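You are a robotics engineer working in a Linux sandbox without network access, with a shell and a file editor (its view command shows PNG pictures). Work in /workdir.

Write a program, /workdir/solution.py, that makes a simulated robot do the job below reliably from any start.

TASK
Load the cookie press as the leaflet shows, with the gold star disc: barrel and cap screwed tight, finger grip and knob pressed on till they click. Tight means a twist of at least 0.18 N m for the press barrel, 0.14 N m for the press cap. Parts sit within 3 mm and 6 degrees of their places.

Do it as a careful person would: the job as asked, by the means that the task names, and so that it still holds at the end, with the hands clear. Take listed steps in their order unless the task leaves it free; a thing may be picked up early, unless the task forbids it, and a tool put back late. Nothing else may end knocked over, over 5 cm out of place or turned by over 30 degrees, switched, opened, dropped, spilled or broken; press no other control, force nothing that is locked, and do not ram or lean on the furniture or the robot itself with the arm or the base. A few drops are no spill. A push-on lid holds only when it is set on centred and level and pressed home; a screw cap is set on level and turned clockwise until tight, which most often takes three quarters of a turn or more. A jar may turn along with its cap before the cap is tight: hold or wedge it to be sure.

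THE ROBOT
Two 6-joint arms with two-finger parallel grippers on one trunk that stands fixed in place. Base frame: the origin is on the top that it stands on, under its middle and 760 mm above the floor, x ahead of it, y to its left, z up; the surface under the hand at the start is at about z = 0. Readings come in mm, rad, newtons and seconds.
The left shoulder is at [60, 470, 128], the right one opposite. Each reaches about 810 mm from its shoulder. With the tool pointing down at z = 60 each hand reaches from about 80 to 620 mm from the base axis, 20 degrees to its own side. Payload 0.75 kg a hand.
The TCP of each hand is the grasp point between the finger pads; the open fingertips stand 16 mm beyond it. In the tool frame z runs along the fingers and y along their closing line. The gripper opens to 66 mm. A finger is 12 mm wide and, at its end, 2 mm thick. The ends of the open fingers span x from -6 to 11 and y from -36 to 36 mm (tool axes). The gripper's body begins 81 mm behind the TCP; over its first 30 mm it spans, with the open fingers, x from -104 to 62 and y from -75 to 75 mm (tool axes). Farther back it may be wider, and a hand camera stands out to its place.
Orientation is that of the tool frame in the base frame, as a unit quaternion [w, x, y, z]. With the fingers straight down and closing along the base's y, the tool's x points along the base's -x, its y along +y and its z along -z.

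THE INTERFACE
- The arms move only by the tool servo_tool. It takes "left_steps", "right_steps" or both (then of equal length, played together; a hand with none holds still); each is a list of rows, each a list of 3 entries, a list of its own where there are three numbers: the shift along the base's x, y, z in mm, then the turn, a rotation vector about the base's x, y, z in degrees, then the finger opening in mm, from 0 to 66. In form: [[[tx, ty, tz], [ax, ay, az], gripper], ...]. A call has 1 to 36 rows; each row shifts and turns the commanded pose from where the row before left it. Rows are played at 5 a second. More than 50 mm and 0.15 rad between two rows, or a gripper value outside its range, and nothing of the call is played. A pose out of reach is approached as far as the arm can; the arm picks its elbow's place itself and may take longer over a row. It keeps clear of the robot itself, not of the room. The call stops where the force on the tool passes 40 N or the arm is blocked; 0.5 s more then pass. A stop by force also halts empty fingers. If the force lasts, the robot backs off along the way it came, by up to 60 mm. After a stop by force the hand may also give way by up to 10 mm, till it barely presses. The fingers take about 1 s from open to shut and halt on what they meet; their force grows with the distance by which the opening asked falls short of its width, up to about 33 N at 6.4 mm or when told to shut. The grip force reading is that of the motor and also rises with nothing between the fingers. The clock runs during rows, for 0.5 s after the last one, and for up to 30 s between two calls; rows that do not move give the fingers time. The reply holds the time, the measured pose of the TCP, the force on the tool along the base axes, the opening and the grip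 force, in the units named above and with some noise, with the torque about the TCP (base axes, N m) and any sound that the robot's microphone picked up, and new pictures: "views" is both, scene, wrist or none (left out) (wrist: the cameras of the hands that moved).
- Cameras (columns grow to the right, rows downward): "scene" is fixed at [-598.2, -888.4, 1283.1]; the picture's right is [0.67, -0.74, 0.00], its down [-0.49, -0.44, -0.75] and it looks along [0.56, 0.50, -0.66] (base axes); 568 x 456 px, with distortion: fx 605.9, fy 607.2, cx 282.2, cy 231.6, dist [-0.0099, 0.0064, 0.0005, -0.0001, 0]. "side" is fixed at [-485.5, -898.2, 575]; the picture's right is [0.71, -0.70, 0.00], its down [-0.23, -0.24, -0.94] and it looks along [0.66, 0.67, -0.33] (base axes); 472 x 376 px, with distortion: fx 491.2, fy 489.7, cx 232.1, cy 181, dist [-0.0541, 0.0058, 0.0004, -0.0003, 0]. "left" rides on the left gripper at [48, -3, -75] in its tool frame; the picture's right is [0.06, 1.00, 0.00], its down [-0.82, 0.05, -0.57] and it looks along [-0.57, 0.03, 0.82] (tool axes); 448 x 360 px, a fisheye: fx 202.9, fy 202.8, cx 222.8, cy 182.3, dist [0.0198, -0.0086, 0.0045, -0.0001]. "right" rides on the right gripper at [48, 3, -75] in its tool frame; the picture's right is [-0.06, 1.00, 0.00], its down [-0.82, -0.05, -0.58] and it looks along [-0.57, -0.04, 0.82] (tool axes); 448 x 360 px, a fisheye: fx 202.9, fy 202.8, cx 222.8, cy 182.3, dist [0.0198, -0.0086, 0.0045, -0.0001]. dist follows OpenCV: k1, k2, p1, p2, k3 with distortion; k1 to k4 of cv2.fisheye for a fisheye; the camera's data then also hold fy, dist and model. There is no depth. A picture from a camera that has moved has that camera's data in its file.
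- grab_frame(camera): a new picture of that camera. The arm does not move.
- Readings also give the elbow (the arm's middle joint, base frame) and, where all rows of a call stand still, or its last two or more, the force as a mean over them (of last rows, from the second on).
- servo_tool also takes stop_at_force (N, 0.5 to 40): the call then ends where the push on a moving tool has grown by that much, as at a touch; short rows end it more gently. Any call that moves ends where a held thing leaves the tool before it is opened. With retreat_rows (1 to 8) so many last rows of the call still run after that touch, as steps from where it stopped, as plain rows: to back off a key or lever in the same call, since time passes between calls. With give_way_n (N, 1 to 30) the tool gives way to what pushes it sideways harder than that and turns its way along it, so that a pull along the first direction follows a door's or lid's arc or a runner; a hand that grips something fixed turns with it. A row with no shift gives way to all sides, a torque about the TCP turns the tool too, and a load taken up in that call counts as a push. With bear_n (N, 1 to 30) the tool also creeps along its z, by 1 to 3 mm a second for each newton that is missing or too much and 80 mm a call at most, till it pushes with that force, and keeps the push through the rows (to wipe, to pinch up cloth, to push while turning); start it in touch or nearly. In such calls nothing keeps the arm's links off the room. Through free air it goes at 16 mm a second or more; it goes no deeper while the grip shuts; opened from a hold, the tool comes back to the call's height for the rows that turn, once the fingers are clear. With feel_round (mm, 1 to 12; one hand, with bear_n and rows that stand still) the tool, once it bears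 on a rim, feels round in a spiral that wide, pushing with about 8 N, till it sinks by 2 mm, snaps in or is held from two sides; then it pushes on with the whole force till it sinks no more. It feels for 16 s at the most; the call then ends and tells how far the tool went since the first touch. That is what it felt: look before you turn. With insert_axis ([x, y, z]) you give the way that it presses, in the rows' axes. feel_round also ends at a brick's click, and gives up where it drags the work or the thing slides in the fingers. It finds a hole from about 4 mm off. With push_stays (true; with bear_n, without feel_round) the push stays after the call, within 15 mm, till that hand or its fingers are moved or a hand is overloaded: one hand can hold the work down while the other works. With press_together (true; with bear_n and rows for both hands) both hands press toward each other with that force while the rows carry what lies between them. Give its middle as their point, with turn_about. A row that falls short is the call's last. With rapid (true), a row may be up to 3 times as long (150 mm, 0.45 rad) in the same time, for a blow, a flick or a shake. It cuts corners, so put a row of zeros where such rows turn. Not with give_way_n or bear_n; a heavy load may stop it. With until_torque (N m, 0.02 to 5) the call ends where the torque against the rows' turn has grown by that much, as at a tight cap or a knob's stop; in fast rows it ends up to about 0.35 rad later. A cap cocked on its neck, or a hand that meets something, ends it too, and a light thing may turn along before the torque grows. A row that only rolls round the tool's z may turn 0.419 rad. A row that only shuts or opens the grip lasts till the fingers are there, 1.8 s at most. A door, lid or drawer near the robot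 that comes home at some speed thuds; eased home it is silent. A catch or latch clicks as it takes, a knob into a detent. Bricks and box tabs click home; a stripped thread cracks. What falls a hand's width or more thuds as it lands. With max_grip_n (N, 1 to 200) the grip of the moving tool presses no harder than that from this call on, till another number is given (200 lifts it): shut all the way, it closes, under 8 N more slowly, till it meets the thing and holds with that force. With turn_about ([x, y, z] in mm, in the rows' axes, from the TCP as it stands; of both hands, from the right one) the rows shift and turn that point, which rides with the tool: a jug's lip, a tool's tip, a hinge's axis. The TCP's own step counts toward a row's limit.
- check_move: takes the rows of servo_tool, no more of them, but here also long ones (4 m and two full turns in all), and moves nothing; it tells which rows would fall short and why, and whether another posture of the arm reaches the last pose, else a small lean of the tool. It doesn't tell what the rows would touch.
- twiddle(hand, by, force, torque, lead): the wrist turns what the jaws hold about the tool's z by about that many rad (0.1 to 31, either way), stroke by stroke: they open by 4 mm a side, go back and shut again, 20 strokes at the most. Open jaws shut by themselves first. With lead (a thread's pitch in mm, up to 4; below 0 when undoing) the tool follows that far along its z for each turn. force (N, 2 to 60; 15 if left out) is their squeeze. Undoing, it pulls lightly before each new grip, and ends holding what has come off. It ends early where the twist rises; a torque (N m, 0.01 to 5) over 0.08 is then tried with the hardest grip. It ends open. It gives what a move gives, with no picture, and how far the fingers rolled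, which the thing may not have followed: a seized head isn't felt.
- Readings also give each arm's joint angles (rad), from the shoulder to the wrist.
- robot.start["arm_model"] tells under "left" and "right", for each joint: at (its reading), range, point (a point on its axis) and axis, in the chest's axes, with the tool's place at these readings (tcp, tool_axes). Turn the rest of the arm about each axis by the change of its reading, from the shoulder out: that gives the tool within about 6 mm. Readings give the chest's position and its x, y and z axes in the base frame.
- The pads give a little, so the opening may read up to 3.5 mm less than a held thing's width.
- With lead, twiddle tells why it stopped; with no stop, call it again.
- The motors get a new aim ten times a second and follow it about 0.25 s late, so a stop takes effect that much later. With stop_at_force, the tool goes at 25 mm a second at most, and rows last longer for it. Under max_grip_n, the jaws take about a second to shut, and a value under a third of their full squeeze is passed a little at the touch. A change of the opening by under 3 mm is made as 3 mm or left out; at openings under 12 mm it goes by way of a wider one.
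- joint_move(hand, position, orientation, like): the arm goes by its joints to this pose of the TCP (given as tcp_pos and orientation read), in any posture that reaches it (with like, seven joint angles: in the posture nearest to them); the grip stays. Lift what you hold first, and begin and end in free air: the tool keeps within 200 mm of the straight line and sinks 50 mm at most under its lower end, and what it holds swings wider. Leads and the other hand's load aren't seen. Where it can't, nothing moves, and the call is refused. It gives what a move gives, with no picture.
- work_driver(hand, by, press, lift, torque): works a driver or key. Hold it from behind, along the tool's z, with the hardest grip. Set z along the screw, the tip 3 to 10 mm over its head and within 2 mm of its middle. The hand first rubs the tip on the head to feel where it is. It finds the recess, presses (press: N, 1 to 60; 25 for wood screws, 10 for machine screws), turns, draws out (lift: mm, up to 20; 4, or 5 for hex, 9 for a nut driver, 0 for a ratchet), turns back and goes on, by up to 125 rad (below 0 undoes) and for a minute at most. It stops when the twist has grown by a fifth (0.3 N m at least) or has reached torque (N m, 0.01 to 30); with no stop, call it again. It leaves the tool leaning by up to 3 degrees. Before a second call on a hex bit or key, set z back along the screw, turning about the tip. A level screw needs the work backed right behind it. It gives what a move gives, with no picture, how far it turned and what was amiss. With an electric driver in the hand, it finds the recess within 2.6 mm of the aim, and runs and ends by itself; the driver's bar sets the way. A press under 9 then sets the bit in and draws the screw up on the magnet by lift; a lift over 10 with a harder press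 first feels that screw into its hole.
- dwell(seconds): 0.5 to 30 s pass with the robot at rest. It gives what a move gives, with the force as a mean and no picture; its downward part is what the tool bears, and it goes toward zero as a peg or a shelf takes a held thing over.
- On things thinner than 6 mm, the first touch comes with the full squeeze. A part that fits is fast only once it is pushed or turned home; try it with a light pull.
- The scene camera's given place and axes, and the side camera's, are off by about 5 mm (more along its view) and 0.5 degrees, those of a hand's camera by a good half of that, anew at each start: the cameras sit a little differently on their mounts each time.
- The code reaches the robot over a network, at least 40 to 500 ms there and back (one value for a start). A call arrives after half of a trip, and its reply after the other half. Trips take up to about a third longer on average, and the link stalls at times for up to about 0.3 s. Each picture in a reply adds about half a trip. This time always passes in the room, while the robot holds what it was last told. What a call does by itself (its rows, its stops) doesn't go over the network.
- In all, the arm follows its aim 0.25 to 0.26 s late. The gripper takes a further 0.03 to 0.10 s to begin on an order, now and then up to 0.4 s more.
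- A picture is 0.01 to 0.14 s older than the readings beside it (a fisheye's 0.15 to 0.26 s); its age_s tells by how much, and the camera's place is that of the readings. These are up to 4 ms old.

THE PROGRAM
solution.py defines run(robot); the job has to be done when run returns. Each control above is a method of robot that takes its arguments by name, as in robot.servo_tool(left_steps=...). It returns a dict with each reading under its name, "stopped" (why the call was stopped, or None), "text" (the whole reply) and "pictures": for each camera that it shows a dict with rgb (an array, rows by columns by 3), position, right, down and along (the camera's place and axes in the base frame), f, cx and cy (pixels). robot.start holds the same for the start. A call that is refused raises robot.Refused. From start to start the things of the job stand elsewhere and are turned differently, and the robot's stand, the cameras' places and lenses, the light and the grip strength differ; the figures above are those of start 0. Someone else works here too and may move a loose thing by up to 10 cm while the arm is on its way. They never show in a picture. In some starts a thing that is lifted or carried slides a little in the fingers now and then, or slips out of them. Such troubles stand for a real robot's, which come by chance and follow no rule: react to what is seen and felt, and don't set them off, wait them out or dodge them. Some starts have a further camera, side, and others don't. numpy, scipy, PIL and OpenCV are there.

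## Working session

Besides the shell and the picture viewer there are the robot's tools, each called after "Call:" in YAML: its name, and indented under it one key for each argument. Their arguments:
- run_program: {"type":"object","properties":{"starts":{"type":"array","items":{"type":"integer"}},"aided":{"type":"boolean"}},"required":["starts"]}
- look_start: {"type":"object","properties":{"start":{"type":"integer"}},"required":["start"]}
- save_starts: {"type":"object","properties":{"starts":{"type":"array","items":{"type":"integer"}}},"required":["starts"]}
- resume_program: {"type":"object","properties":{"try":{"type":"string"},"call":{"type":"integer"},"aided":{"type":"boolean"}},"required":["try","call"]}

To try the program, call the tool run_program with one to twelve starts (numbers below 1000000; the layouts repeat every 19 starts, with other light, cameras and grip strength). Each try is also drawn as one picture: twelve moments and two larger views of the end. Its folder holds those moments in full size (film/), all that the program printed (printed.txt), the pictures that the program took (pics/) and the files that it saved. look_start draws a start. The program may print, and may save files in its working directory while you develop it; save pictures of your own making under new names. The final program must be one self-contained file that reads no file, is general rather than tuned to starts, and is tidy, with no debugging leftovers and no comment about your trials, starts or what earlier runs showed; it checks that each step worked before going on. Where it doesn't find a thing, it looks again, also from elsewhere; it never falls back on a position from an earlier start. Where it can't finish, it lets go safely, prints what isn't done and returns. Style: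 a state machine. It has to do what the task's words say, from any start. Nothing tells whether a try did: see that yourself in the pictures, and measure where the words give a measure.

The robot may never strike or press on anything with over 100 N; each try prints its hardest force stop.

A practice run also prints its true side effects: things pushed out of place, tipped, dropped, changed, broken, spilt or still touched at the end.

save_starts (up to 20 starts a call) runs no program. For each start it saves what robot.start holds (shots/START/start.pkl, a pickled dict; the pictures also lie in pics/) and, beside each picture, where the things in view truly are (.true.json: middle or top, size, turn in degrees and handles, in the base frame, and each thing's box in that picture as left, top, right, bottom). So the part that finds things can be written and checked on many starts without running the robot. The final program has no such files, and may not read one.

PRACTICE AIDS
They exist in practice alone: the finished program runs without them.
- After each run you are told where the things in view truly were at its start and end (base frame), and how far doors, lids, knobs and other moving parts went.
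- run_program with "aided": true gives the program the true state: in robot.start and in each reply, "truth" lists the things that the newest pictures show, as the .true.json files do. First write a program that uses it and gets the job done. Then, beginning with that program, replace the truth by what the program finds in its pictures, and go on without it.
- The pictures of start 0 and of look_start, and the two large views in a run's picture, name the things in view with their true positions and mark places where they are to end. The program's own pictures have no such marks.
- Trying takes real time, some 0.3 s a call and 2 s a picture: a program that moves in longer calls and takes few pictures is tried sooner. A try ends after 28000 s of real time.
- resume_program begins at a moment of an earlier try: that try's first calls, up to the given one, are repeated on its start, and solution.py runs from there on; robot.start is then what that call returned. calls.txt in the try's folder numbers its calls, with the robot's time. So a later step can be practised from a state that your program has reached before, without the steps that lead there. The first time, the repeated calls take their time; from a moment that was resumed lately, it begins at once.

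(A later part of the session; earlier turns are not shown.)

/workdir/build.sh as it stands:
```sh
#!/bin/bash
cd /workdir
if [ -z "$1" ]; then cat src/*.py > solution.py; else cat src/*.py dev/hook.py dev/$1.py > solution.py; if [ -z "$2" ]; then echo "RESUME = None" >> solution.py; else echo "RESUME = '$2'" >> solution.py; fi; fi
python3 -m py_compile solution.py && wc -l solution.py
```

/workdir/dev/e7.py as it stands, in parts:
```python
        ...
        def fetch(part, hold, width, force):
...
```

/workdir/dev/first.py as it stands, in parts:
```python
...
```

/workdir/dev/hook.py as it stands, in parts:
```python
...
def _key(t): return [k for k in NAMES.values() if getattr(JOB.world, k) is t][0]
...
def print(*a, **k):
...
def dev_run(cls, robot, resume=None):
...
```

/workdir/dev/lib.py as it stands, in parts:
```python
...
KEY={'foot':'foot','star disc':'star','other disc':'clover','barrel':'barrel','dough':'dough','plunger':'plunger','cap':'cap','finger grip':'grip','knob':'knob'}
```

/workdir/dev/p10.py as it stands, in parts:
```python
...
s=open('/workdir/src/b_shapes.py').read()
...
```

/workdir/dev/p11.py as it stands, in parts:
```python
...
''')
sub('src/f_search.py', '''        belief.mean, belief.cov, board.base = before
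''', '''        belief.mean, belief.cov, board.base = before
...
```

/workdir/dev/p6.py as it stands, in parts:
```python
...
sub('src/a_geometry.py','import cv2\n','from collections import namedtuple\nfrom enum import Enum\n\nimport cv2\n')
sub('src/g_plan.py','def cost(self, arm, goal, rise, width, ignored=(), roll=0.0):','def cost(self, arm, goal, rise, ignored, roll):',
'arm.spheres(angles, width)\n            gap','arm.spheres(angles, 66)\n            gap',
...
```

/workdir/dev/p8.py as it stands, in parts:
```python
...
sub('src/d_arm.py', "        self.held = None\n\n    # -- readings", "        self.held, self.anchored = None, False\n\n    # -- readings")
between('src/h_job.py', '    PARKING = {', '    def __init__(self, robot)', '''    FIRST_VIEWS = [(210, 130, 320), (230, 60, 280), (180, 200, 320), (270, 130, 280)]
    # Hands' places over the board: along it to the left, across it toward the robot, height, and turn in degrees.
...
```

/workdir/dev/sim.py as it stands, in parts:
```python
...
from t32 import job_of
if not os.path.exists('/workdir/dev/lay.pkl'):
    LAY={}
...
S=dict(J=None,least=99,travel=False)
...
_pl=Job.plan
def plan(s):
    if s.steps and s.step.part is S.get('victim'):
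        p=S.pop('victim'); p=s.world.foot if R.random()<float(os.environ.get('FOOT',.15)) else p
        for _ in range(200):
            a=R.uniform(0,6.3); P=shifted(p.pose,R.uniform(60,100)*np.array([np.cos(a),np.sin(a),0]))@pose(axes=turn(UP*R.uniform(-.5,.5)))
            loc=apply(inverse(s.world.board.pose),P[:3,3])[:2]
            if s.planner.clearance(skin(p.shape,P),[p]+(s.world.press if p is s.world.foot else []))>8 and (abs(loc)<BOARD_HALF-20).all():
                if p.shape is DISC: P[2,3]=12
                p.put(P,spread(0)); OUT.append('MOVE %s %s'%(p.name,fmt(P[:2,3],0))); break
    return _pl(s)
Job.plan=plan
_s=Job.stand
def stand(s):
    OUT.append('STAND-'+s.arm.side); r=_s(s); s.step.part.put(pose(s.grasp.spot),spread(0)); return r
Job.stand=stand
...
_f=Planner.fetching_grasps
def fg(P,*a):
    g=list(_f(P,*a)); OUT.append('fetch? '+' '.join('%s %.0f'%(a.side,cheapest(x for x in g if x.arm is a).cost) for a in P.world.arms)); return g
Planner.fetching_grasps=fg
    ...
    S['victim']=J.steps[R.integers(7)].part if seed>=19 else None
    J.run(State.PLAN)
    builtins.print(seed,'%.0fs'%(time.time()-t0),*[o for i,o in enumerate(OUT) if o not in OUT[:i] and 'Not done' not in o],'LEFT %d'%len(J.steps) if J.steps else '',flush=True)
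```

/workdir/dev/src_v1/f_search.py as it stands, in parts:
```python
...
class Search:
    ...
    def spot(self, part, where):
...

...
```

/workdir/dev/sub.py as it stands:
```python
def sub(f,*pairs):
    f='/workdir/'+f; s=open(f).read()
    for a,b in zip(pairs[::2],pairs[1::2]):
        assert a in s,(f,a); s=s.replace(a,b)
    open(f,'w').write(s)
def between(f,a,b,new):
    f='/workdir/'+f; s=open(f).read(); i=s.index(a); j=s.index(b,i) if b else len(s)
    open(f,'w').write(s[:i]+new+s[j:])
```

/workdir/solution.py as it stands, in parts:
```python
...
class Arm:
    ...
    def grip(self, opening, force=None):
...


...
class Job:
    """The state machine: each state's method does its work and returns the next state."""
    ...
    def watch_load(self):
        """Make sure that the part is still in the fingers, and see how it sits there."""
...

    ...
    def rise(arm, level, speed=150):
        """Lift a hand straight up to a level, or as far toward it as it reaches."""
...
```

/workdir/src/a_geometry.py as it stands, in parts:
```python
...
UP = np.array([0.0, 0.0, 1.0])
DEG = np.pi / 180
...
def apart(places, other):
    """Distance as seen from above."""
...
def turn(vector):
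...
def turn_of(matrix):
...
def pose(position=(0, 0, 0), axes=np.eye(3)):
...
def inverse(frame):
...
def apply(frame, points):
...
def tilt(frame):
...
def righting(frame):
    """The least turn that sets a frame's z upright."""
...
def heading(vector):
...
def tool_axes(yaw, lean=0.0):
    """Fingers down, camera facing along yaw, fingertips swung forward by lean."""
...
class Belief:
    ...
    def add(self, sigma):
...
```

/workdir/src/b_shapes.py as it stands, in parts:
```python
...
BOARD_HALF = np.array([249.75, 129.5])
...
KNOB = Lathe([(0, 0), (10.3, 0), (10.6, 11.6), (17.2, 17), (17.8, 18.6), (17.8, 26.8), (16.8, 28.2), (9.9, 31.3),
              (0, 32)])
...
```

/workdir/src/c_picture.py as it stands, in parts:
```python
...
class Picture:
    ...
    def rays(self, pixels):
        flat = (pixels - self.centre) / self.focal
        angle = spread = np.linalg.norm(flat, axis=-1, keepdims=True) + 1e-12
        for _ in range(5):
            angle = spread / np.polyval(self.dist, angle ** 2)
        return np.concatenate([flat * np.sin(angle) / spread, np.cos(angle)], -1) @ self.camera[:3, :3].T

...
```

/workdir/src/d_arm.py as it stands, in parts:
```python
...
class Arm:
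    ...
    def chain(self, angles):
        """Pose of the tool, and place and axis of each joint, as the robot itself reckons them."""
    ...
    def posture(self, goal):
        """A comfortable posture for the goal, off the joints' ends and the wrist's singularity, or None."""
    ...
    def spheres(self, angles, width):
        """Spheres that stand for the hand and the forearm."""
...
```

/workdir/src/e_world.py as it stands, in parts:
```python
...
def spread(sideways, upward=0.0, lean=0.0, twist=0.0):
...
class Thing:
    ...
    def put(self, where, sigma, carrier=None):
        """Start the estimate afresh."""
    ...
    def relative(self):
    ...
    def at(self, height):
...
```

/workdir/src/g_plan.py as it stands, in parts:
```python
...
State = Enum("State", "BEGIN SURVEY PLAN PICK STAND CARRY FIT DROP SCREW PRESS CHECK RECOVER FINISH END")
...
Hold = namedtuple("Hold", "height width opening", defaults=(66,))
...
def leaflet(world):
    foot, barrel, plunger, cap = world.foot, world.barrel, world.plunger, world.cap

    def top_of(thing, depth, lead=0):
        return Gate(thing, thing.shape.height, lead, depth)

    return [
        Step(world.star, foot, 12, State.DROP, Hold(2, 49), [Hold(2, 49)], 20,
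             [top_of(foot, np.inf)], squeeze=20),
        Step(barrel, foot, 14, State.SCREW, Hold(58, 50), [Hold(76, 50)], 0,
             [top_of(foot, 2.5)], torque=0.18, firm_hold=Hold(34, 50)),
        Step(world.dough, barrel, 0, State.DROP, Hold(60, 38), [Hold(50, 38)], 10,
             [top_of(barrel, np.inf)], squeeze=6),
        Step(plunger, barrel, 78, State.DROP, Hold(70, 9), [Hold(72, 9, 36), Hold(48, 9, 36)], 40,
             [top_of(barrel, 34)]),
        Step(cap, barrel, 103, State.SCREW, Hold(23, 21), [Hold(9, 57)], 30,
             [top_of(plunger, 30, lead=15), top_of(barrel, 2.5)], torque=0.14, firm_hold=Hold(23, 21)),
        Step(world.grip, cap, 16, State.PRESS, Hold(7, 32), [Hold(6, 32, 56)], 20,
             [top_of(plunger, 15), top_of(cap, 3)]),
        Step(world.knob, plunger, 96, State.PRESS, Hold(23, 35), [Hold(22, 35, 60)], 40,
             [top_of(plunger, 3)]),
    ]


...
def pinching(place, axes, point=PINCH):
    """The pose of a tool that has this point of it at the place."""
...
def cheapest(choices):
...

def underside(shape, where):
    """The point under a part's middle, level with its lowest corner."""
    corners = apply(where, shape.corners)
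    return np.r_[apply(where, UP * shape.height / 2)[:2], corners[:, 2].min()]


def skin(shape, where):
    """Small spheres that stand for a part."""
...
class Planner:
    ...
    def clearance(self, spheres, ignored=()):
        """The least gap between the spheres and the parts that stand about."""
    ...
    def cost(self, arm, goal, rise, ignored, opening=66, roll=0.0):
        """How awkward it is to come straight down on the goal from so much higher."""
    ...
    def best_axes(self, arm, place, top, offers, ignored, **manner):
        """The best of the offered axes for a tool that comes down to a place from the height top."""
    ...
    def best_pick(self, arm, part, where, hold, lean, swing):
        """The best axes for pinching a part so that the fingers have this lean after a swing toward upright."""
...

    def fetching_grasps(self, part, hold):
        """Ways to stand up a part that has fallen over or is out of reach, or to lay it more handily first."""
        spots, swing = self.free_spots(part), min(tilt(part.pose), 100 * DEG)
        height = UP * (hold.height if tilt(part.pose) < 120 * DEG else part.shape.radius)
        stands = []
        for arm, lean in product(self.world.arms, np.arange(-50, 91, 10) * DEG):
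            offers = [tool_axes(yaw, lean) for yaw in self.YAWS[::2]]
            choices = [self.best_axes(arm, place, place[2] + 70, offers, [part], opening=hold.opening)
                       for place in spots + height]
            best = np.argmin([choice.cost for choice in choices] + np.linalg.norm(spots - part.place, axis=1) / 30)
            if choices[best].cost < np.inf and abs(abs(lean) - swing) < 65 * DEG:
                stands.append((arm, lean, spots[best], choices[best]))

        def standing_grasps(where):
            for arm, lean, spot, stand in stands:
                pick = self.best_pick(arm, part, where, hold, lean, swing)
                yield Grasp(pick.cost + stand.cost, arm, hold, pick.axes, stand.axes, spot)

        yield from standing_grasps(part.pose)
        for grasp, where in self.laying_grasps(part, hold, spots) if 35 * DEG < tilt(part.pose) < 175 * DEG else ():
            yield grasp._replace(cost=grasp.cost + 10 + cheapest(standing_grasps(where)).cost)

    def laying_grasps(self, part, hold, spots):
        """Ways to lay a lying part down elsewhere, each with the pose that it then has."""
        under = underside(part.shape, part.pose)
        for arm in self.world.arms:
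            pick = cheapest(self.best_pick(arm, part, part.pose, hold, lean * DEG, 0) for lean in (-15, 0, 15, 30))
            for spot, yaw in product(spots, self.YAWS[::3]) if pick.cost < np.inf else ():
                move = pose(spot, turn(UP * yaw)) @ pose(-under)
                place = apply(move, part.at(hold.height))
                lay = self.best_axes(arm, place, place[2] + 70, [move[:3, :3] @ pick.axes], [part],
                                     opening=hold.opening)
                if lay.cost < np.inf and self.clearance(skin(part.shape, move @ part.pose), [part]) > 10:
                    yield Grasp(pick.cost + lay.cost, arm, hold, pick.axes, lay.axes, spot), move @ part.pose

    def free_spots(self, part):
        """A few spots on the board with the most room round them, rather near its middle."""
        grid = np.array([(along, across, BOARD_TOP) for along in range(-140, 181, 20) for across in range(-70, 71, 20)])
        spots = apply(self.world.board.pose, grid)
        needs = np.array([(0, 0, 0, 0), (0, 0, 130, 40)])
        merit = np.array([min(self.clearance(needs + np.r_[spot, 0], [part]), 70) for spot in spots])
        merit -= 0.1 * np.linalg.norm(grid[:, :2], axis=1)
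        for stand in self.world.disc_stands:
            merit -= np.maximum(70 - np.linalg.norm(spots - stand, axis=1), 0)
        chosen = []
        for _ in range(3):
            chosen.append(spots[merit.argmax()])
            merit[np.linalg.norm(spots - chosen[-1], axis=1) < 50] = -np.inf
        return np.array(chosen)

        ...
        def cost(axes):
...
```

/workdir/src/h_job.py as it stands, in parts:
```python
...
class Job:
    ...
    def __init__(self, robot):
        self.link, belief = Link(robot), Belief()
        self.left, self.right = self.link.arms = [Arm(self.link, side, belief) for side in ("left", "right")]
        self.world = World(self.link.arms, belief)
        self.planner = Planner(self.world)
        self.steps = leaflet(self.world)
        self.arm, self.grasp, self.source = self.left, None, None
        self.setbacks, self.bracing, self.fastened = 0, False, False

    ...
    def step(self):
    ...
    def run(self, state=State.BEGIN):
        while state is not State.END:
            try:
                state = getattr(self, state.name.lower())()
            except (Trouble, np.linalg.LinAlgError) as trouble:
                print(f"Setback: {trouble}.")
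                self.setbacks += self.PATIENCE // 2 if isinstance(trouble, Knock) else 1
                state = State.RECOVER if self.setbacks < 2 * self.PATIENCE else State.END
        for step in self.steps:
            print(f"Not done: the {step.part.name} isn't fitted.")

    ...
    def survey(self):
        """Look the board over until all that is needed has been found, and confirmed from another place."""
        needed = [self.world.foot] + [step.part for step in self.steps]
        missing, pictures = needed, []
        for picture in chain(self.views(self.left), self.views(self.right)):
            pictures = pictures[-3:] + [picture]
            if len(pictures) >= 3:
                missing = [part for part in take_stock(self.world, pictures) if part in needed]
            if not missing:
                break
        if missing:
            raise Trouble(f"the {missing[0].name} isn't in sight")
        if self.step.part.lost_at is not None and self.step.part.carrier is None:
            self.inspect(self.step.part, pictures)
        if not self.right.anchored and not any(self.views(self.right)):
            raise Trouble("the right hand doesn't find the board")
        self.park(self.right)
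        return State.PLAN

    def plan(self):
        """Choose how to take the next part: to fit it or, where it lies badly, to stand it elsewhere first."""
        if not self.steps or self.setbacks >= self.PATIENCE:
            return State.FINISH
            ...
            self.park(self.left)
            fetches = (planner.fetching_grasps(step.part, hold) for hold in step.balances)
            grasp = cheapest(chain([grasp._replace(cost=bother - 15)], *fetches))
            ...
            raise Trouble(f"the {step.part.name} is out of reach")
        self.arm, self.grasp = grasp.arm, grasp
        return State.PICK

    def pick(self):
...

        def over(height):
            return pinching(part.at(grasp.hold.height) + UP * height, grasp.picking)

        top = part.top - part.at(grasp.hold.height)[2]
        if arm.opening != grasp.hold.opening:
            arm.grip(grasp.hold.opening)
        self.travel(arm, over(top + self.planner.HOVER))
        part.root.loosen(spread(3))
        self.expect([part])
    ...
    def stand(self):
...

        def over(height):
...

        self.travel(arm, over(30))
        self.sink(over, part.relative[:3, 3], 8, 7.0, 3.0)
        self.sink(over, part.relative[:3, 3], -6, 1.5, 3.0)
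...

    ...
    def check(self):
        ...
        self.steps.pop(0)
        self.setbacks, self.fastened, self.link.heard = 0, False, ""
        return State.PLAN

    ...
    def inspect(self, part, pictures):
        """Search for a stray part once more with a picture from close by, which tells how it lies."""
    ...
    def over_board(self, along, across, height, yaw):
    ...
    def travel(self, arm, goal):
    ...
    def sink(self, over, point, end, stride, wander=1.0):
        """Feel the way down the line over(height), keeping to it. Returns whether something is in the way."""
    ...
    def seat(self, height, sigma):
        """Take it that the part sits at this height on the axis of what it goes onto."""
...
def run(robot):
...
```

```bash
cd /workdir/dev; export OMP_NUM_THREADS=1; cat > /tmp/ed.py <<'EOF'
import sys; sys.path.insert(0,'/workdir/dev')
from sub import *
sub('src/h_job.py','''        if self.step.part.lost_at is not None and self.step.part.carrier is None:
            self.inspect(self.step.part, pictures)
''','''        for part in needed[1:]:
            if part.lost_at is not None and part.carrier is None:
                self.inspect(part, pictures)
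''','planner.fetching_grasps(step.part, hold)','planner.fetching_grasps(self.left, step, hold)')
between('src/g_plan.py','    def fetching_grasps','        def standing_grasps','''    def fetching_grasps(self, fitter, step, hold):
        """Ways to stand a part where the fitting arm can take it, or to lay it more handily first."""
        part, spots = step.part, self.free_spots(step.part)
        swing = min(tilt(part.pose), 100 * DEG)
        places = spots + UP * (hold.height if tilt(part.pose) < 120 * DEG else part.shape.radius)
        onward = [cheapest(self.best_pick(fitter, part, pose(spot), step.hold, lean * DEG, 0)
                           for lean in (0, step.lean / 2)).cost + apart(spot, part.place) / 50 for spot in spots]
        stands = []
        for arm, lean in product(self.world.arms, np.arange(-50, 91, 10) * DEG):
            offers = [tool_axes(yaw, lean) for yaw in self.YAWS[::2] if abs(abs(lean) - swing) < 65 * DEG]
            choices = [self.best_axes(arm, place, place[2] + 70, offers, [part], opening=hold.opening)
                       for place in places]
            costs = np.add([choice.cost for choice in choices], onward)
            if costs.min() < np.inf:
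                stands.append((arm, lean, spots[costs.argmin()], choices[costs.argmin()]._replace(cost=costs.min())))

''')
sub('src/g_plan.py','''        for _ in range(3):
            chosen''','''        for _ in range(5):
            chosen''','range(-140, 181, 20)','range(-180, 181, 20)')
sub('dev/sim.py',"r=_s(s); s.step.part.put(pose(s.grasp.spot),spread(0)); return r","""p=s.step.part; lose=p.lose; got=[]; p.lose=lambda:got.append(p.pose)
    try: r=_s(s)
    finally: del p.lose
    P=got[0]; t=tilt(P)/DEG; rest=min([d for x in p.rests for d in x.tilts],key=lambda d:abs(d-t)); OUT.append('t%.0f>%d@%s c%.0f'%(t,rest,fmt(s.grasp.spot[:2],0),s.grasp.cost))
    lay(p,s.grasp.spot,rest,heading(P[:3,2]) if rest else heading(P[:3,0])); return r
def lay(p,spot,deg,yaw):
    A=turn(UP*yaw)@turn([0,deg*DEG,0]); p.put(pose(spot-underside(p.shape,pose(axes=A)),A),spread(0))""",
"    return _pl(s)\n","""    if s.steps and s.step.part is S.get('drop'):
        p=S.pop('drop'); home=p.place
        for _ in range(200):
            a=R.uniform(0,6.3); spot=home+R.uniform(20,150 if p.shape is KNOB else 80)*np.array([np.cos(a),np.sin(a),0])
            out=(abs(apply(inverse(s.world.board.pose),spot)[:2])-BOARD_HALF).max(); spot[2]=12*(out<0)
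            d=R.choice([d for x in p.rests for d in x.tilts][1:]); lay(p,spot,d,R.uniform(0,6.3))
            if s.planner.clearance(skin(p.shape,p.pose),[p])>0 and not -8<out<18 and out<90 and apart(spot,0)>75: OUT.append('DROP %s t%d out%d'%(fmt(spot[:2],0),d,out)); break
    return _pl(s)
""",
"    J.run(State.PLAN)","""    if os.environ.get('DROP'):
        S['victim']=None; S['drop']=getattr(J.world,os.environ['DROP'])
        while J.step.part is not S['drop']: J.seat(J.step.seat,spread(0)); J.steps.pop(0)
        del J.steps[1:]; J.left.angles=J.left.posture(J.over_board(150,10,300,-20))
    J.run(State.PLAN)""")
EOF
python3 /tmp/ed.py; sed -n '/def stand/,/^def lay/p' sim.py | head -8; export DROP=knob; (timeout 560 python3 sim.py 0 60 2 > /tmp/s0.txt 2>&1 &); timeout 560 python3 sim.py 1 60 2 > /tmp/s1.txt 2>&1; sort -n /tmp/s0.txt /tmp/s1.txt | cut -c1-260
```

```text
def stand(s):
    OUT.append('STAND-'+s.arm.side); p=s.step.part; lose=p.lose; got=[]; p.lose=lambda:got.append(p.pose)
    try: r=_s(s)
    finally: del p.lose
    P=got[0]; t=tilt(P)/DEG; rest=min([d for x in p.rests for d in x.tilts],key=lambda d:abs(d-t)); OUT.append('t%.0f>%d@%s c%.0f'%(t,rest,fmt(s.grasp.spot[:2],0),s.grasp.cost))
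    lay(p,s.grasp.spot,rest,heading(P[:3,2]) if rest else heading(P[:3,0])); return r
def lay(p,spot,deg,yaw):
0 30s DROP [281 -318] t180 out74 fetch? left inf right 40 STAND-right t80>68@[163 -138] c40 fetch? left inf right 12 t0>0@[163 -138] c12 knob:2/r18 
1 38s DROP [255 -65] t180 out-117 fetch? left 24 right 11 STAND-right t80>68@[209 -101] c11 fetch? left 15 right 11 t0>0@[209 -101] c11 knob:1/r22 
2 23s DROP [270 -95] t68 out-103 fetch? left 19 right 5 STAND-right t0>0@[201 -114] c5 knob:2/r21 
3 55s DROP [288 -129] t180 out-65 fetch? left 18 right 12 STAND-right t80>68@[290 -85] c12 fetch? left inf right 13 t68>68@[172 -116] c13 fetch? left 23 right 3 t0>0@[172 -116] c3 knob:1/r20 
4 32s DROP [325 -130] t100 out-13 fetch? left inf right 33 STAND-right t100>100@[175 -57] c33 fetch? left 19 right 8 t0>0@[175 -57] c8 knob:0/r18 
5 21s DROP [269 -290] t68 out62 fetch? left inf right 22 STAND-right t0>0@[224 -127] c22 knob:2/r20 
6 18s DROP [220 -120] t100 out-36 fetch? left 21 right 13 STAND-right t0>0@[209 -67] c13 knob:0/r21 
7 20s DROP [130 -296] t68 out62 fetch? left inf right 16 STAND-right t0>0@[163 -146] c16 knob:2/r19 
8 65s DROP [196 49] t180 out-105 fetch? left 11 right 12 @pick>travel>travel>route>route <Setback: the left hand finds no free way.> LEFT 1
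9 17s DROP [279 -146] t100 out-33 fetch? left inf right 14 STAND-right t0>0@[187 -87] c14 knob:0/r19 
11 57s DROP [279 -32] t68 out-53 fetch? left 14 right 13 STAND-right t68>68@[152 -44] c13 fetch? left 6 right 3 t0>0@[152 -44] c3 knob:0/r21 
13 67s DROP [360 -198] t180 out47 fetch? left inf right 30 STAND-right t80>68@[302 -41] c30 fetch? left 15 right 13 t68>68@[182 -61] c13 fetch? left 10 right 3 t0>0@[182 -61] c3 knob:0/r17 
14 32s DROP [158 -178] t100 out27 fetch? left 38 right 34 STAND-right t100>100@[206 -62] c34 fetch? left 16 right 11 t0>0@[267 -43] c11 knob:0/r22 
16 65s DROP [251 -116] t180 out-27 fetch? left 12 right 11 STAND-right t80>68@[325 -41] c11 fetch? left 16 right 13 t68>68@[204 -48] c13 fetch? left 8 right 3 t0>0@[204 -48] c3 knob:0/r18 
19 39s DROP [276 -215] t68 out-26 fetch? left inf right 19 STAND-right t68>68@[284 -132] c19 fetch? left inf right 5 t0>0@[163 -138] c5 knob:2/r20 
20 40s DROP [249 -126] t180 out-58 fetch? left 18 right 9 STAND-right t80>68@[209 -101] c9 fetch? left 15 right 11 t0>0@[209 -101] c11 knob:1/r22 
21 16s DROP [187 -224] t100 out19 fetch? left inf right 21 STAND-right t0>0@[201 -114] c21 knob:2/r21 
22 28s DROP [254 -125] t68 out-73 fetch? left 19 right 8 STAND-right t0>0@[172 -116] c8 knob:1/r20 
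23 18s DROP [221 -130] t100 out-16 fetch? left 16 right 8 STAND-right t0>0@[175 -57] c8 knob:0/r18 
24 37s DROP [146 -120] t180 out-61 fetch? left 49 right 11 STAND-right t80>68@[165 -117] c11 fetch? left 15 right 11 t0>0@[165 -117] c11 knob:1/r19 
25 66s DROP [331 -104] t180 out-40 fetch? left 19 right 12 STAND-right t80>68@[326 -35] c12 fetch? left 19 right 13 t68>68@[209 -67] c13 fetch? left 7 right 4 t0>0@[209 -67] c4 knob:0/r16 
26 34s DROP [229 -169] t68 out-73 fetch? left inf right 14 STAND-right t68>68@[284 -139] c14 fetch? left inf right 4 t0>0@[163 -146] c4 knob:2/r19 
27 35s DROP [252 -49] t100 out-79 fetch? left 18 right 18 STAND-left t100>100@[189 -51] c18 fetch? left 8 right 6 STAND-right t0>0@[189 -51] c6 knob:0/r19 
28 32s DROP [349 -213] t100 out30 fetch? left inf right 59 STAND-right t100>100@[187 -87] c59 fetch? left 22 right 7 t0>0@[187 -87] c7 knob:0/r19 
30 47s DROP [191 -79] t180 out-56 fetch? left 12 right 10 STAND-right t80>68@[152 -44] c10 fetch? left 14 right 12 t0>0@[152 -44] c12 knob:0/r17 
32 71s DROP [210 -132] t180 out-18 fetch? left 13 right 11 STAND-right t80>68@[182 -61] c11 fetch? left 13 right 12 t68>68@[302 -41] c12 fetch? left 14 right 3 t0>0@[302 -41] c3 knob:0/r20 
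33 32s DROP [159 -143] t100 out-8 fetch? left inf right 34 STAND-right t100>100@[206 -62] c34 fetch? left 11 right 12 STAND-left t0>0@[267 -43] c11 knob:0/r18 
35 32s DROP [130 -65] t68 out-8 fetch? left 11 right 5 STAND-right t0>0@[204 -48] c5 knob:0/r18 
39 28s DROP [248 -144] t68 out-41 fetch? left 20 right 4 STAND-right t0>0@[209 -101] c4 knob:1/r19 
```

```bash
cd /workdir/dev; export OMP_NUM_THREADS=1; cat > /tmp/ed.py <<'EOF'
import sys; sys.path.insert(0,'/workdir/dev')
from sub import *
between('src/h_job.py','''        def over(height):
            upright = pose''','''        self.sink(over, part.relative[:3, 3], 8''','''        def over(height):
            return pose(grasp.spot + UP * height - underside(part.shape, pose(axes=axes) @ part.relative), axes)

        axes = grasp.placing
        for yaws in (np.arange(-48, 49, 12) * DEG, [0]):
            axes = self.planner.righted(grasp, axes, yaws)
            self.travel(arm, over(30))
''')
sub('src/g_plan.py','''    def free_spots(self, part):''','''    def righted(self, grasp, axes, yaws):
        """Axes like these, turned by one of the yaws, that have a nearly upright load truly upright."""
        part, place = grasp.arm.held, grasp.spot + UP * grasp.hold.height
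        load = pose(axes=axes) @ part.relative
        offers = [turn(UP * yaw) @ righting(load) @ axes for yaw in yaws if tilt(load) < 25 * DEG]
        choice = self.best_axes(grasp.arm, place, place[2] + 35, offers, [part], opening=grasp.hold.opening)
        return choice.axes if choice.cost < np.inf else axes

    def free_spots(self, part):''')
sub('src/h_job.py','''            fetches = (planner.fetching_grasps(self.left, step, hold) for hold in step.balances)
            grasp = cheapest(chain([grasp._replace(cost=bother - 15)], *fetches))
''','''            fetches = [fetch._replace(cost=fetch.cost + 15 * sum(alike(fetch, old) for old in self.tried))
                       for hold in step.balances for fetch in planner.fetching_grasps(self.left, step, hold)]
            grasp = cheapest([grasp._replace(cost=bother - 15)] + fetches)
            self.tried.append(grasp)
''','''        self.setbacks, self.bracing, self.fastened = 0, False, False''','''        self.setbacks, self.tried, self.bracing, self.fastened = 0, [], False, False''',
'''        self.setbacks, self.fastened, self.link.heard = 0, False, ""''','''        self.setbacks, self.tried, self.fastened, self.link.heard = 0, [], False, ""''')
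sub('src/g_plan.py','''def underside(''','''def alike(grasp, other):
    return grasp.arm is other.arm and np.linalg.norm(turn_of(grasp.picking.T @ other.picking)) < 25 * DEG


def underside(''')
sub('src/f_search.py','alike','akin')
EOF
python3 /tmp/ed.py; export DROP=knob; (timeout 250 python3 sim.py 8 10 > /tmp/s0.txt 2>&1; DROP=dough timeout 300 python3 sim.py 0 40 >> /tmp/s0.txt 2>&1 ) & (DROP=cap timeout 180 python3 sim.py 0 20;  DROP=grip timeout 180 python3 sim.py 0 20; DROP=barrel timeout 180 python3 sim.py 0 20) > /tmp/s1.txt 2>&1; wait; cat /tmp/s0.txt /tmp/s1.txt | cut -c1-260
```

```text
8 72s DROP [196 49] t180 out-105 fetch? left 11 right 12 @pick>travel>travel>route>route <Setback: the left hand finds no free way.> STAND-right t80>68@[189 -51] c12 fetch? left 11 right 10 t0>0@[189 -51] c10 fetch? left 0 right 0 t0>0@[189 -51] c0 knob:0/r16 
9 14s DROP [279 -146] t100 out-33 fetch? left inf right 14 STAND-right t0>0@[187 -87] c14 knob:0/r19 
0 13s DROP [265 181] t90 out-80 fetch? left 8 right inf STAND-left t0>0@[323 185] c8 doug:0/r21 
1 13s DROP [264 255] t90 out-63 fetch? left 11 right inf STAND-left t0>0@[268 254] c11 doug:0/r20 
2 13s DROP [253 289] t90 out-11 fetch? left 5 right inf STAND-left t0>0@[297 233] c5 doug:0/r23 
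3 13s DROP [251 268] t90 out-34 fetch? left 6 right inf STAND-left t0>0@[262 233] c6 doug:0/r23 
4 28s DROP [298 288] t90 out-50 fetch? left 15 right inf STAND-left t90>90@[229 264] c15 fetch? left 5 right inf t0>0@[289 285] c5 doug:0/r22 
5 15s DROP [331 160] t90 out-63 fetch? left 6 right inf STAND-left t0>0@[342 197] c6 doug:0/r24 
6 28s DROP [212 289] t90 out-55 fetch? left 18 right inf STAND-left t90>90@[235 257] c18 fetch? left 5 right inf t0>0@[293 283] c5 doug:0/r22 
7 29s DROP [229 150] t90 out-108 fetch? left 16 right inf STAND-left t90>90@[317 180] c16 fetch? left 4 right 21 t0>0@[317 180] c4 doug:0/r23 
8 28s DROP [162 388] t90 out26 fetch? left 30 right inf STAND-left t90>90@[234 243] c30 fetch? left 5 right inf t0>0@[242 306] c5 doug:0/r18 
9 15s DROP [305 243] t90 out-73 fetch? left 4 right inf STAND-left t0>0@[319 248] c4 doug:0/r22 
11 16s DROP [283 347] t90 out-12 fetch? left 5 right inf STAND-left t0>0@[289 289] c5 doug:0/r23 
13 17s DROP [289 250] t90 out-72 fetch? left 6 right inf STAND-left t0>0@[202 279] c6 doug:0/r22 
14 31s DROP [254 262] t90 out-77 fetch? left 14 right inf STAND-left t90>90@[272 277] c14 fetch? left 4 right inf t0>0@[272 277] c4 doug:0/r24 
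16 15s DROP [280 282] t90 out-73 fetch? left 11 right inf STAND-left t0>0@[358 278] c11 doug:0/r21 
0 14s DROP [126 -113] t143 out-39 fetch? left inf right 7 STAND-right t43>0@[165 -118] c7 cap:1/r18 
1 18s DROP [163 -13] t143 out-49 fetch? left 24 right 10 STAND-right t43>0@[205 -82] c10 cap:0/r20 
2 42s DROP [176 -28] t180 out-60 fetch? left 43 right 10 STAND-right t80>90@[200 -94] c10 fetch? left 44 right 21 t90>90@[200 -94] c21 fetch? left 19 right 9 t0>0@[200 -94] c9 cap:0/r18 
3 30s DROP [176 -49] t143 out-89 fetch? left 21 right 22 STAND-left t143>143@[262 233] c21 fetch? left 5 right inf t43>0@[262 233] c5 cap:0/r19 
4 30s DROP [201 -24] t90 out-106 fetch? left 21 right 23 STAND-left t0>0@[289 285] c21 cap:0/r12 
5 43s DROP [178 -128] t180 out-80 fetch? left 15 right 10 STAND-right t80>90@[168 -97] c10 fetch? left inf right 26 t90>90@[270 -95] c26 fetch? left 13 right 20 STAND-left t0>0@[342 197] c13 cap:0/r18 
0 12s DROP [294 -24] t180 out-63 fetch? left 25 right 40 STAND-left t80>0@[323 185] c25 fing:1/r17 
1 19s DROP [351 67] t180 out-10 fetch? left 40 right inf STAND-left t80>0@[268 254] c40 fing:1/r11 
2 9s DROP [322 93] t180 out-44 fetch? left 11 right 20 STAND-left t80>0@[277 232] c11 fing:0/r20 
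3 9s DROP [322 73] t180 out-13 fetch? left 18 right 20 STAND-left t80>0@[262 233] c18 fing:1/r23 
4 15s DROP [317 76] t180 out-34 fetch? left 26 right 29 STAND-left t80>0@[289 285] c26 fing:0/r20 
5 11s DROP [350 -47] t180 out-9 fetch? left inf right 12 STAND-right t80>0@[168 -97] c12 fing:1/r18 
6 12s DROP [309 70] t180 out-65 fetch? left 16 right 10 STAND-right t80>0@[207 -47] c10 fing:0/r14 
7 10s DROP [319 36] t180 out-43 fetch? left 38 right 25 STAND-right t80>0@[317 180] c25 fing:1/r20 
8 9s DROP [254 202] t180 out-68 fetch? left 10 right inf STAND-left t80>0@[242 306] c10 fing:1/r18 
9 13s DROP [354 41] t180 out-17 fetch? left 38 right 15 STAND-right t80>0@[188 -67] c15 fing:0/r18 
11 17s DROP [328 145] t180 out-12 fetch? left 36 right inf STAND-left t80>0@[289 289] c36 fing:0/r14 
13 9s DROP [314 134] t180 out-47 fetch? left 37 right inf STAND-left t80>0@[302 -21] c37 fing:1/r20 
14 11s DROP [305 61] t180 out-23 fetch? left 18 right 17 STAND-right t80>0@[247 -23] c17 fing:0/r22 
16 11s DROP [365 68] t180 out-30 fetch? left 15 right 14 STAND-right t80>0@[307 -19] c14 fing:2/r22 
0 27s DROP [284 93] t90 out-87 fetch? left 20 right inf STAND-left t90>90@[195 120] c20 fetch? left 6 right 9 t0>0@[254 113] c6 barr:0/r21 
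1 15s DROP [193 182] t90 out-113 fetch? left 15 right inf STAND-left t0>0@[282 176] c15 barr:0/r14 
2 15s DROP [339 199] t90 out-20 fetch? left 9 right 9 STAND-left t0>0@[303 154] c9 barr:0/r9 
3 16s DROP [288 186] t90 out-37 fetch? left 13 right 18 STAND-left t0>0@[269 154] c13 barr:0/r9 
4 29s DROP [329 203] t90 out-21 fetch? left 18 right inf STAND-left t90>90@[230 204] c18 fetch? left 5 right 37 t0>0@[290 205] c5 {left 0/5 barrel 2 elbow 168 ground 96 at [287 196 136]} barr:0/r2 
Traceback (most recent call last):
  File "/workdir/dev/sim.py", line 111, in <module>
    J.run(State.PLAN)
    ~~~~~^^^^^^^^^^^^
  File "<string>", line 1510, in run
  File "/workdir/dev/sim.py", line 69, in plan
    return _pl(s)
  File "<string>", line 1566, in plan
  File "<string>", line 1566, in <genexpr>
  File "<string>", line 1230, in alike
AttributeError: 'Choice' object has no attribute 'arm'
```

```bash
cd /workdir/dev; export OMP_NUM_THREADS=1; cat > /tmp/ed.py <<'EOF'
import sys; sys.path.insert(0,'/workdir/dev')
from sub import *
sub('src/h_job.py','''            fetches = [fetch._replace(cost=fetch.cost + 15 * sum(alike(fetch, old) for old in self.tried))
                       for hold in step.balances for fetch in planner.fetching_grasps(self.left, step, hold)]
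            grasp = cheapest([grasp._replace(cost=bother - 15)] + fetches)
            self.tried.append(grasp)
''','''            fetches = chain(*(planner.fetching_grasps(self.left, step, hold) for hold in step.balances))
            fetches = [fetch._replace(cost=fetch.cost + 15 * sum(alike(fetch, old) for old in self.tried))
                       for fetch in fetches if fetch.cost < np.inf]
            grasp = cheapest([grasp._replace(cost=bother - 15)] + fetches)
''','''        self.arm, self.grasp = grasp.arm, grasp
''','''        self.arm, self.grasp = grasp.arm, grasp
        self.tried.append(grasp)
''','(Trouble, np.linalg.LinAlgError)','(Trouble, ValueError)')
EOF
python3 /tmp/ed.py; python3 -c "import numpy as np; print(np.__version__, issubclass(np.linalg.LinAlgError, ValueError))"; (DROP=barrel timeout 250 python3 sim.py 5 20 > /tmp/s0.txt 2>&1; DROP=plunger timeout 300 python3 sim.py 0 40 >> /tmp/s0.txt 2>&1 ) & timeout 550 python3 first.py 0 > /tmp/s1.txt 2>&1; wait; cat /tmp/s0.txt /tmp/s1.txt | cut -c1-260
```

```text
2.3.5 True
5 50s DROP [302 147] t90 out-90 fetch? left inf right inf @plan>plan <Setback: the barrel is out of reach.> LEFT 1
6 26s DROP [251 208] t90 out-109 fetch? left 17 right inf STAND-left t90>90@[241 197] c17 fetch? left 6 right inf t0>0@[182 191] c10 barr:0/r19 
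7 53s DROP [299 162] t90 out-75 fetch? left inf right inf @plan>plan <Setback: the barrel is out of reach.> LEFT 1
8 51s DROP [206 256] t90 out-105 fetch? left inf right inf @plan>plan <Setback: the barrel is out of reach.> LEFT 1
9 17s DROP [332 157] t90 out-43 fetch? left 13 right 11 STAND-right t0>0@[316 168] c11 barr:0/r19 
11 11s DROP [309 261] t90 out-37 fetch? left 20 right inf STAND-left t0>0@[285 209] c20 barr:0/r16 
13 13s DROP [265 208] t90 out-96 fetch? left 10 right inf STAND-left t0>0@[302 219] c10 barr:0/r20 
14 12s DROP [300 168] t90 out-29 fetch? left 14 right 23 STAND-left t0>0@[271 197] c14 barr:0/r20 
0 76s DROP [226 -157] t100 out-78 fetch? left inf right inf @plan>plan <Setback: the plunger is out of reach.> LEFT 1
1 50s DROP [347 -60] t100 out-36 fetch? left 19 right 26 fetch? left 20 right 27 STAND-left t100>100@[268 254] c19 fetch? left 5 right inf t0>0@[268 254] c5 plun:0/r23 
2 50s DROP [318 -49] t100 out-58 fetch? left 23 right 26 fetch? left 22 right 24 STAND-left t100>100@[297 233] c22 fetch? left 6 right inf t0>0@[297 233] c6 plun:0/r20 
3 26s DROP [307 -54] t100 out-39 fetch? left 23 right 19 fetch? left 21 right 16 STAND-right t0>0@[268 -67] c16 plun:2/r24 
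4 51s DROP [331 -37] t100 out-23 fetch? left 22 right 31 fetch? left 17 right 31 STAND-left t100>100@[229 264] c17 fetch? left 7 right inf fetch? left 6 right inf t0>0@[289 285] c6 plun:0/r18 
5 22s DROP [303 -165] t100 out-35 fetch? left inf right 15 fetch? left inf right 13 STAND-right t0>0@[270 -95] c13 plun:2/r11 
38 4 foo 79/11/25 sta 90/13/0 clo 57/11/28 bar 68/25/0 dou 61/16/0 plu 86/0/15 cap 81/11/27 gri 74/34/0 kno 74/35/32
40 4 foo 75/13/28 sta 91/18/0 clo 74/14/40 bar 68/24/0 dou 76/20/0 plu 84/23/22 cap 68/0/32 gri 73/35/0 kno 75/32/50
42 4 foo 77/18/31 sta 94/15/0 clo 69/16/33 bar 72/35/0 dou 68/43/0 plu 83/9/0 cap 80/23/31 gri 72/34/0 kno 79/46/38
44 4 foo 80/15/33 sta 91/24/0 clo 72/11/36 bar 67/47/0 dou 69/34/0 plu 88/0/0 cap 74/0/31 gri 69/28/0 kno 78/35/46
46 4 foo 72/11/26 sta 78/17/0 clo 60/21/37 bar 65/30/0 dou 64/32/0 plu 81/6/0 cap 59/16/30 gri 65/24/0 kno 61/40/37
48 4 foo 77/14/27 sta 90/20/0 clo 67/24/32 bar 76/33/0 dou 71/20/0 plu 87/0/0 cap 66/16/30 gri 78/31/0 kno 76/35/48
51 4 foo 72/12/33 sta 67/17/0 clo 62/14/34 bar 59/31/0 dou 58/20/0 plu 79/17/0 cap 72/0/32 gri 70/29/0 kno 73/38/38
55 5 foo 71/12/26 sta 92/17/0 clo 74/16/34 bar 50/25/0 dou 57/24/21 plu 56/9/20 cap 54/23/32 gri 63/24/0 kno 60/35/31
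58 4 foo 80/7/26 sta 77/10/0 clo 62/10/30 bar 59/22/0 dou 55/10/0 plu 74/10/0 cap 60/0/21 gri 65/25/0 kno 62/34/42
60 4 foo 70/14/29 sta 79/19/0 clo 58/19/32 bar 61/32/0 dou 62/25/0 plu 75/24/0 cap 65/0/30 gri 59/27/0 kno 73/36/44
62 4 foo 73/19/30 sta 88/20/0 clo 68/21/0 bar 68/31/0 dou 71/25/0 plu 88/0/24 cap 86/0/33 gri 71/28/0 kno 77/36/39
```

```bash
cd /workdir/dev; export OMP_NUM_THREADS=1; cat > /tmp/ed.py <<'EOF'
import sys; sys.path.insert(0,'/workdir/dev')
from sub import *
sub('src/g_plan.py','[Hold(76, 50)], 0','[Hold(76, 50), Hold(45, 50)], 0','for lean in (-15, 0, 15, 30))','for lean in range(-30, 46, 15))')
sub('dev/sim.py',"    g=list(_f(P,*a));","""    g=list(_f(P,*a)); p=a[1].part; h=a[2]
    if os.environ.get('TAB') and cheapest(g).cost==np.inf and S['J'].setbacks<2:
      for arm in P.world.arms:
        for side in (-1,1):
            o=[]
            for lean in range(-60,70,15):
                G=pinching(p.at(h.height),tool_axes(heading(p.pose[:3,2]*side),lean*DEG)); q=arm.posture(G)
                if q is None: o.append('--'); continue
                sp=arm.spheres(q,h.opening); per={KEY[x.name]:P.clearance(sp,[r for r in P.world.parts if r is not x]) for x in P.world.known_parts if x is not p}; k=min(per,key=per.get)
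                o.append('%s%.0f/%.0f'%(k[:2],per[k],P.cost(arm,G,60,[p],h.opening)))
            builtins.print(h.height,arm.side,side,*o)
   """)
EOF
python3 /tmp/ed.py; (TAB=1 DROP=barrel timeout 550 python3 sim.py 5 9 > /tmp/s0.txt 2>&1 ) & TAB=1 DROP=plunger timeout 300 python3 sim.py 0 1 > /tmp/s1.txt 2>&1; wait; cat /tmp/s0.txt /tmp/s1.txt | cut -c1-260
```

```text
5 52s DROP [302 147] t90 out-90 fetch? left 46 right inf fetch? left 17 right inf STAND-left t90>90@[210 139] c17 fetch? left 5 right 8 fetch? left 5 right 6 t0>0@[210 139] c5 barr:0/r12 
6 48s DROP [251 208] t90 out-109 fetch? left 17 right inf STAND-left t90>90@[241 197] c17 fetch? left 6 right inf fetch? left 4 right inf t0>0@[182 191] c4 barr:0/r19 
76 left -1 do-12/inf do-12/inf do-16/inf do-18/inf do-18/inf do-18/inf do-18/inf do-12/inf do-11/inf
76 left 1 do-9/inf do-12/inf do-13/inf do-18/inf do-18/inf do-18/inf do-18/inf do-13/inf do-12/inf
76 right -1 -- -- -- -- -- -- -- -- --
76 right 1 -- -- -- -- -- -- -- -- --
7 53s DROP [299 162] t90 out-75 fetch? left inf right inf fetch? left 54 right inf {left 11/12 dough 7 elbow 275 ground 81 at [318 162 108]} STAND-left {left 0/4 dough 2 elbow 210 ground 32 at [316 159 83]} t90>90@[249 106] c54 fetch? left 4 right 7 fetch? lef
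76 left -1 do-1/inf do-1/inf do-3/inf do-8/inf do-18/inf do-18/inf do-18/inf do-18/inf do-18/inf
76 left 1 do-15/inf do-18/inf do-22/inf do-18/inf do-18/inf do-16/inf do-6/inf do-2/inf do-1/inf
76 right -1 -- -- -- -- -- -- -- -- --
76 right 1 -- -- -- -- -- -- -- -- --
8 53s DROP [206 256] t90 out-105 fetch? left inf right inf fetch? left 15 right inf STAND-left t90>90@[199 216] c15 fetch? left 4 right 12 fetch? left 4 right 22 t0>0@[199 216] c4 barr:0/r11 
72 left -1 -- -- -- -- -- -- -- -- --
72 left 1 -- -- -- -- -- -- -- -- --
72 right -1 kn-12/inf kn-12/inf kn-12/inf kn-10/inf kn-9/inf kn-8/inf kn-9/inf kn-7/inf kn-6/inf
72 right 1 kn-6/inf kn-7/inf kn-8/inf kn-9/inf kn-8/inf kn-9/inf kn-11/inf kn-12/inf kn-12/inf
48 left -1 -- -- -- -- -- -- -- -- --
48 left 1 -- -- -- -- -- -- -- -- --
48 right -1 kn-1/inf kn-2/inf kn-2/inf kn-4/inf kn-6/inf kn-8/inf kn-8/inf kn-10/inf kn-12/inf
48 right 1 kn-12/inf kn-12/inf kn-9/inf kn-8/inf kn-7/inf kn-5/inf kn-3/inf kn-1/inf kn-1/inf
0 87s DROP [226 -157] t100 out-78 fetch? left inf right inf @plan>plan <Setback: the plunger is out of reach.> LEFT 1
```

```bash
cd /workdir/dev; cat > e14.py <<'EOF'
def run(robot):
    R=np.random.default_rng(int(abs(sum(robot.start['left_tcp_pos']))*10))
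    faults={'knob':[R.uniform(0,60) for _ in range(3)], 'dough':[R.uniform(0,40)]} if RESUME is None else {}
    old=Job.carry
    def carry(s):
        f=faults.get(_key(s.step.part))
        if f:
            arm=s.arm; s.rise(arm,arm.pose[2,3]+f.pop()+6); s.setbacks=0; s.tried=[]
            print('INJECT',s.step.part.name); arm.grip(66); s.rise(arm,arm.pose[2,3]+60); arm.grip(0); s.watch_load()
        return old(s)
    Job.carry=carry
    dev_run(Job, robot, RESUME)
EOF
cd /workdir; ./build.sh e14; python3 -m pyflakes solution.py 2>&1 | head; awk 'length>120{print FILENAME": "FNR": "length}' src/*.py
```

```text
2117 solution.py
python3.13: No module named pyflakes
```

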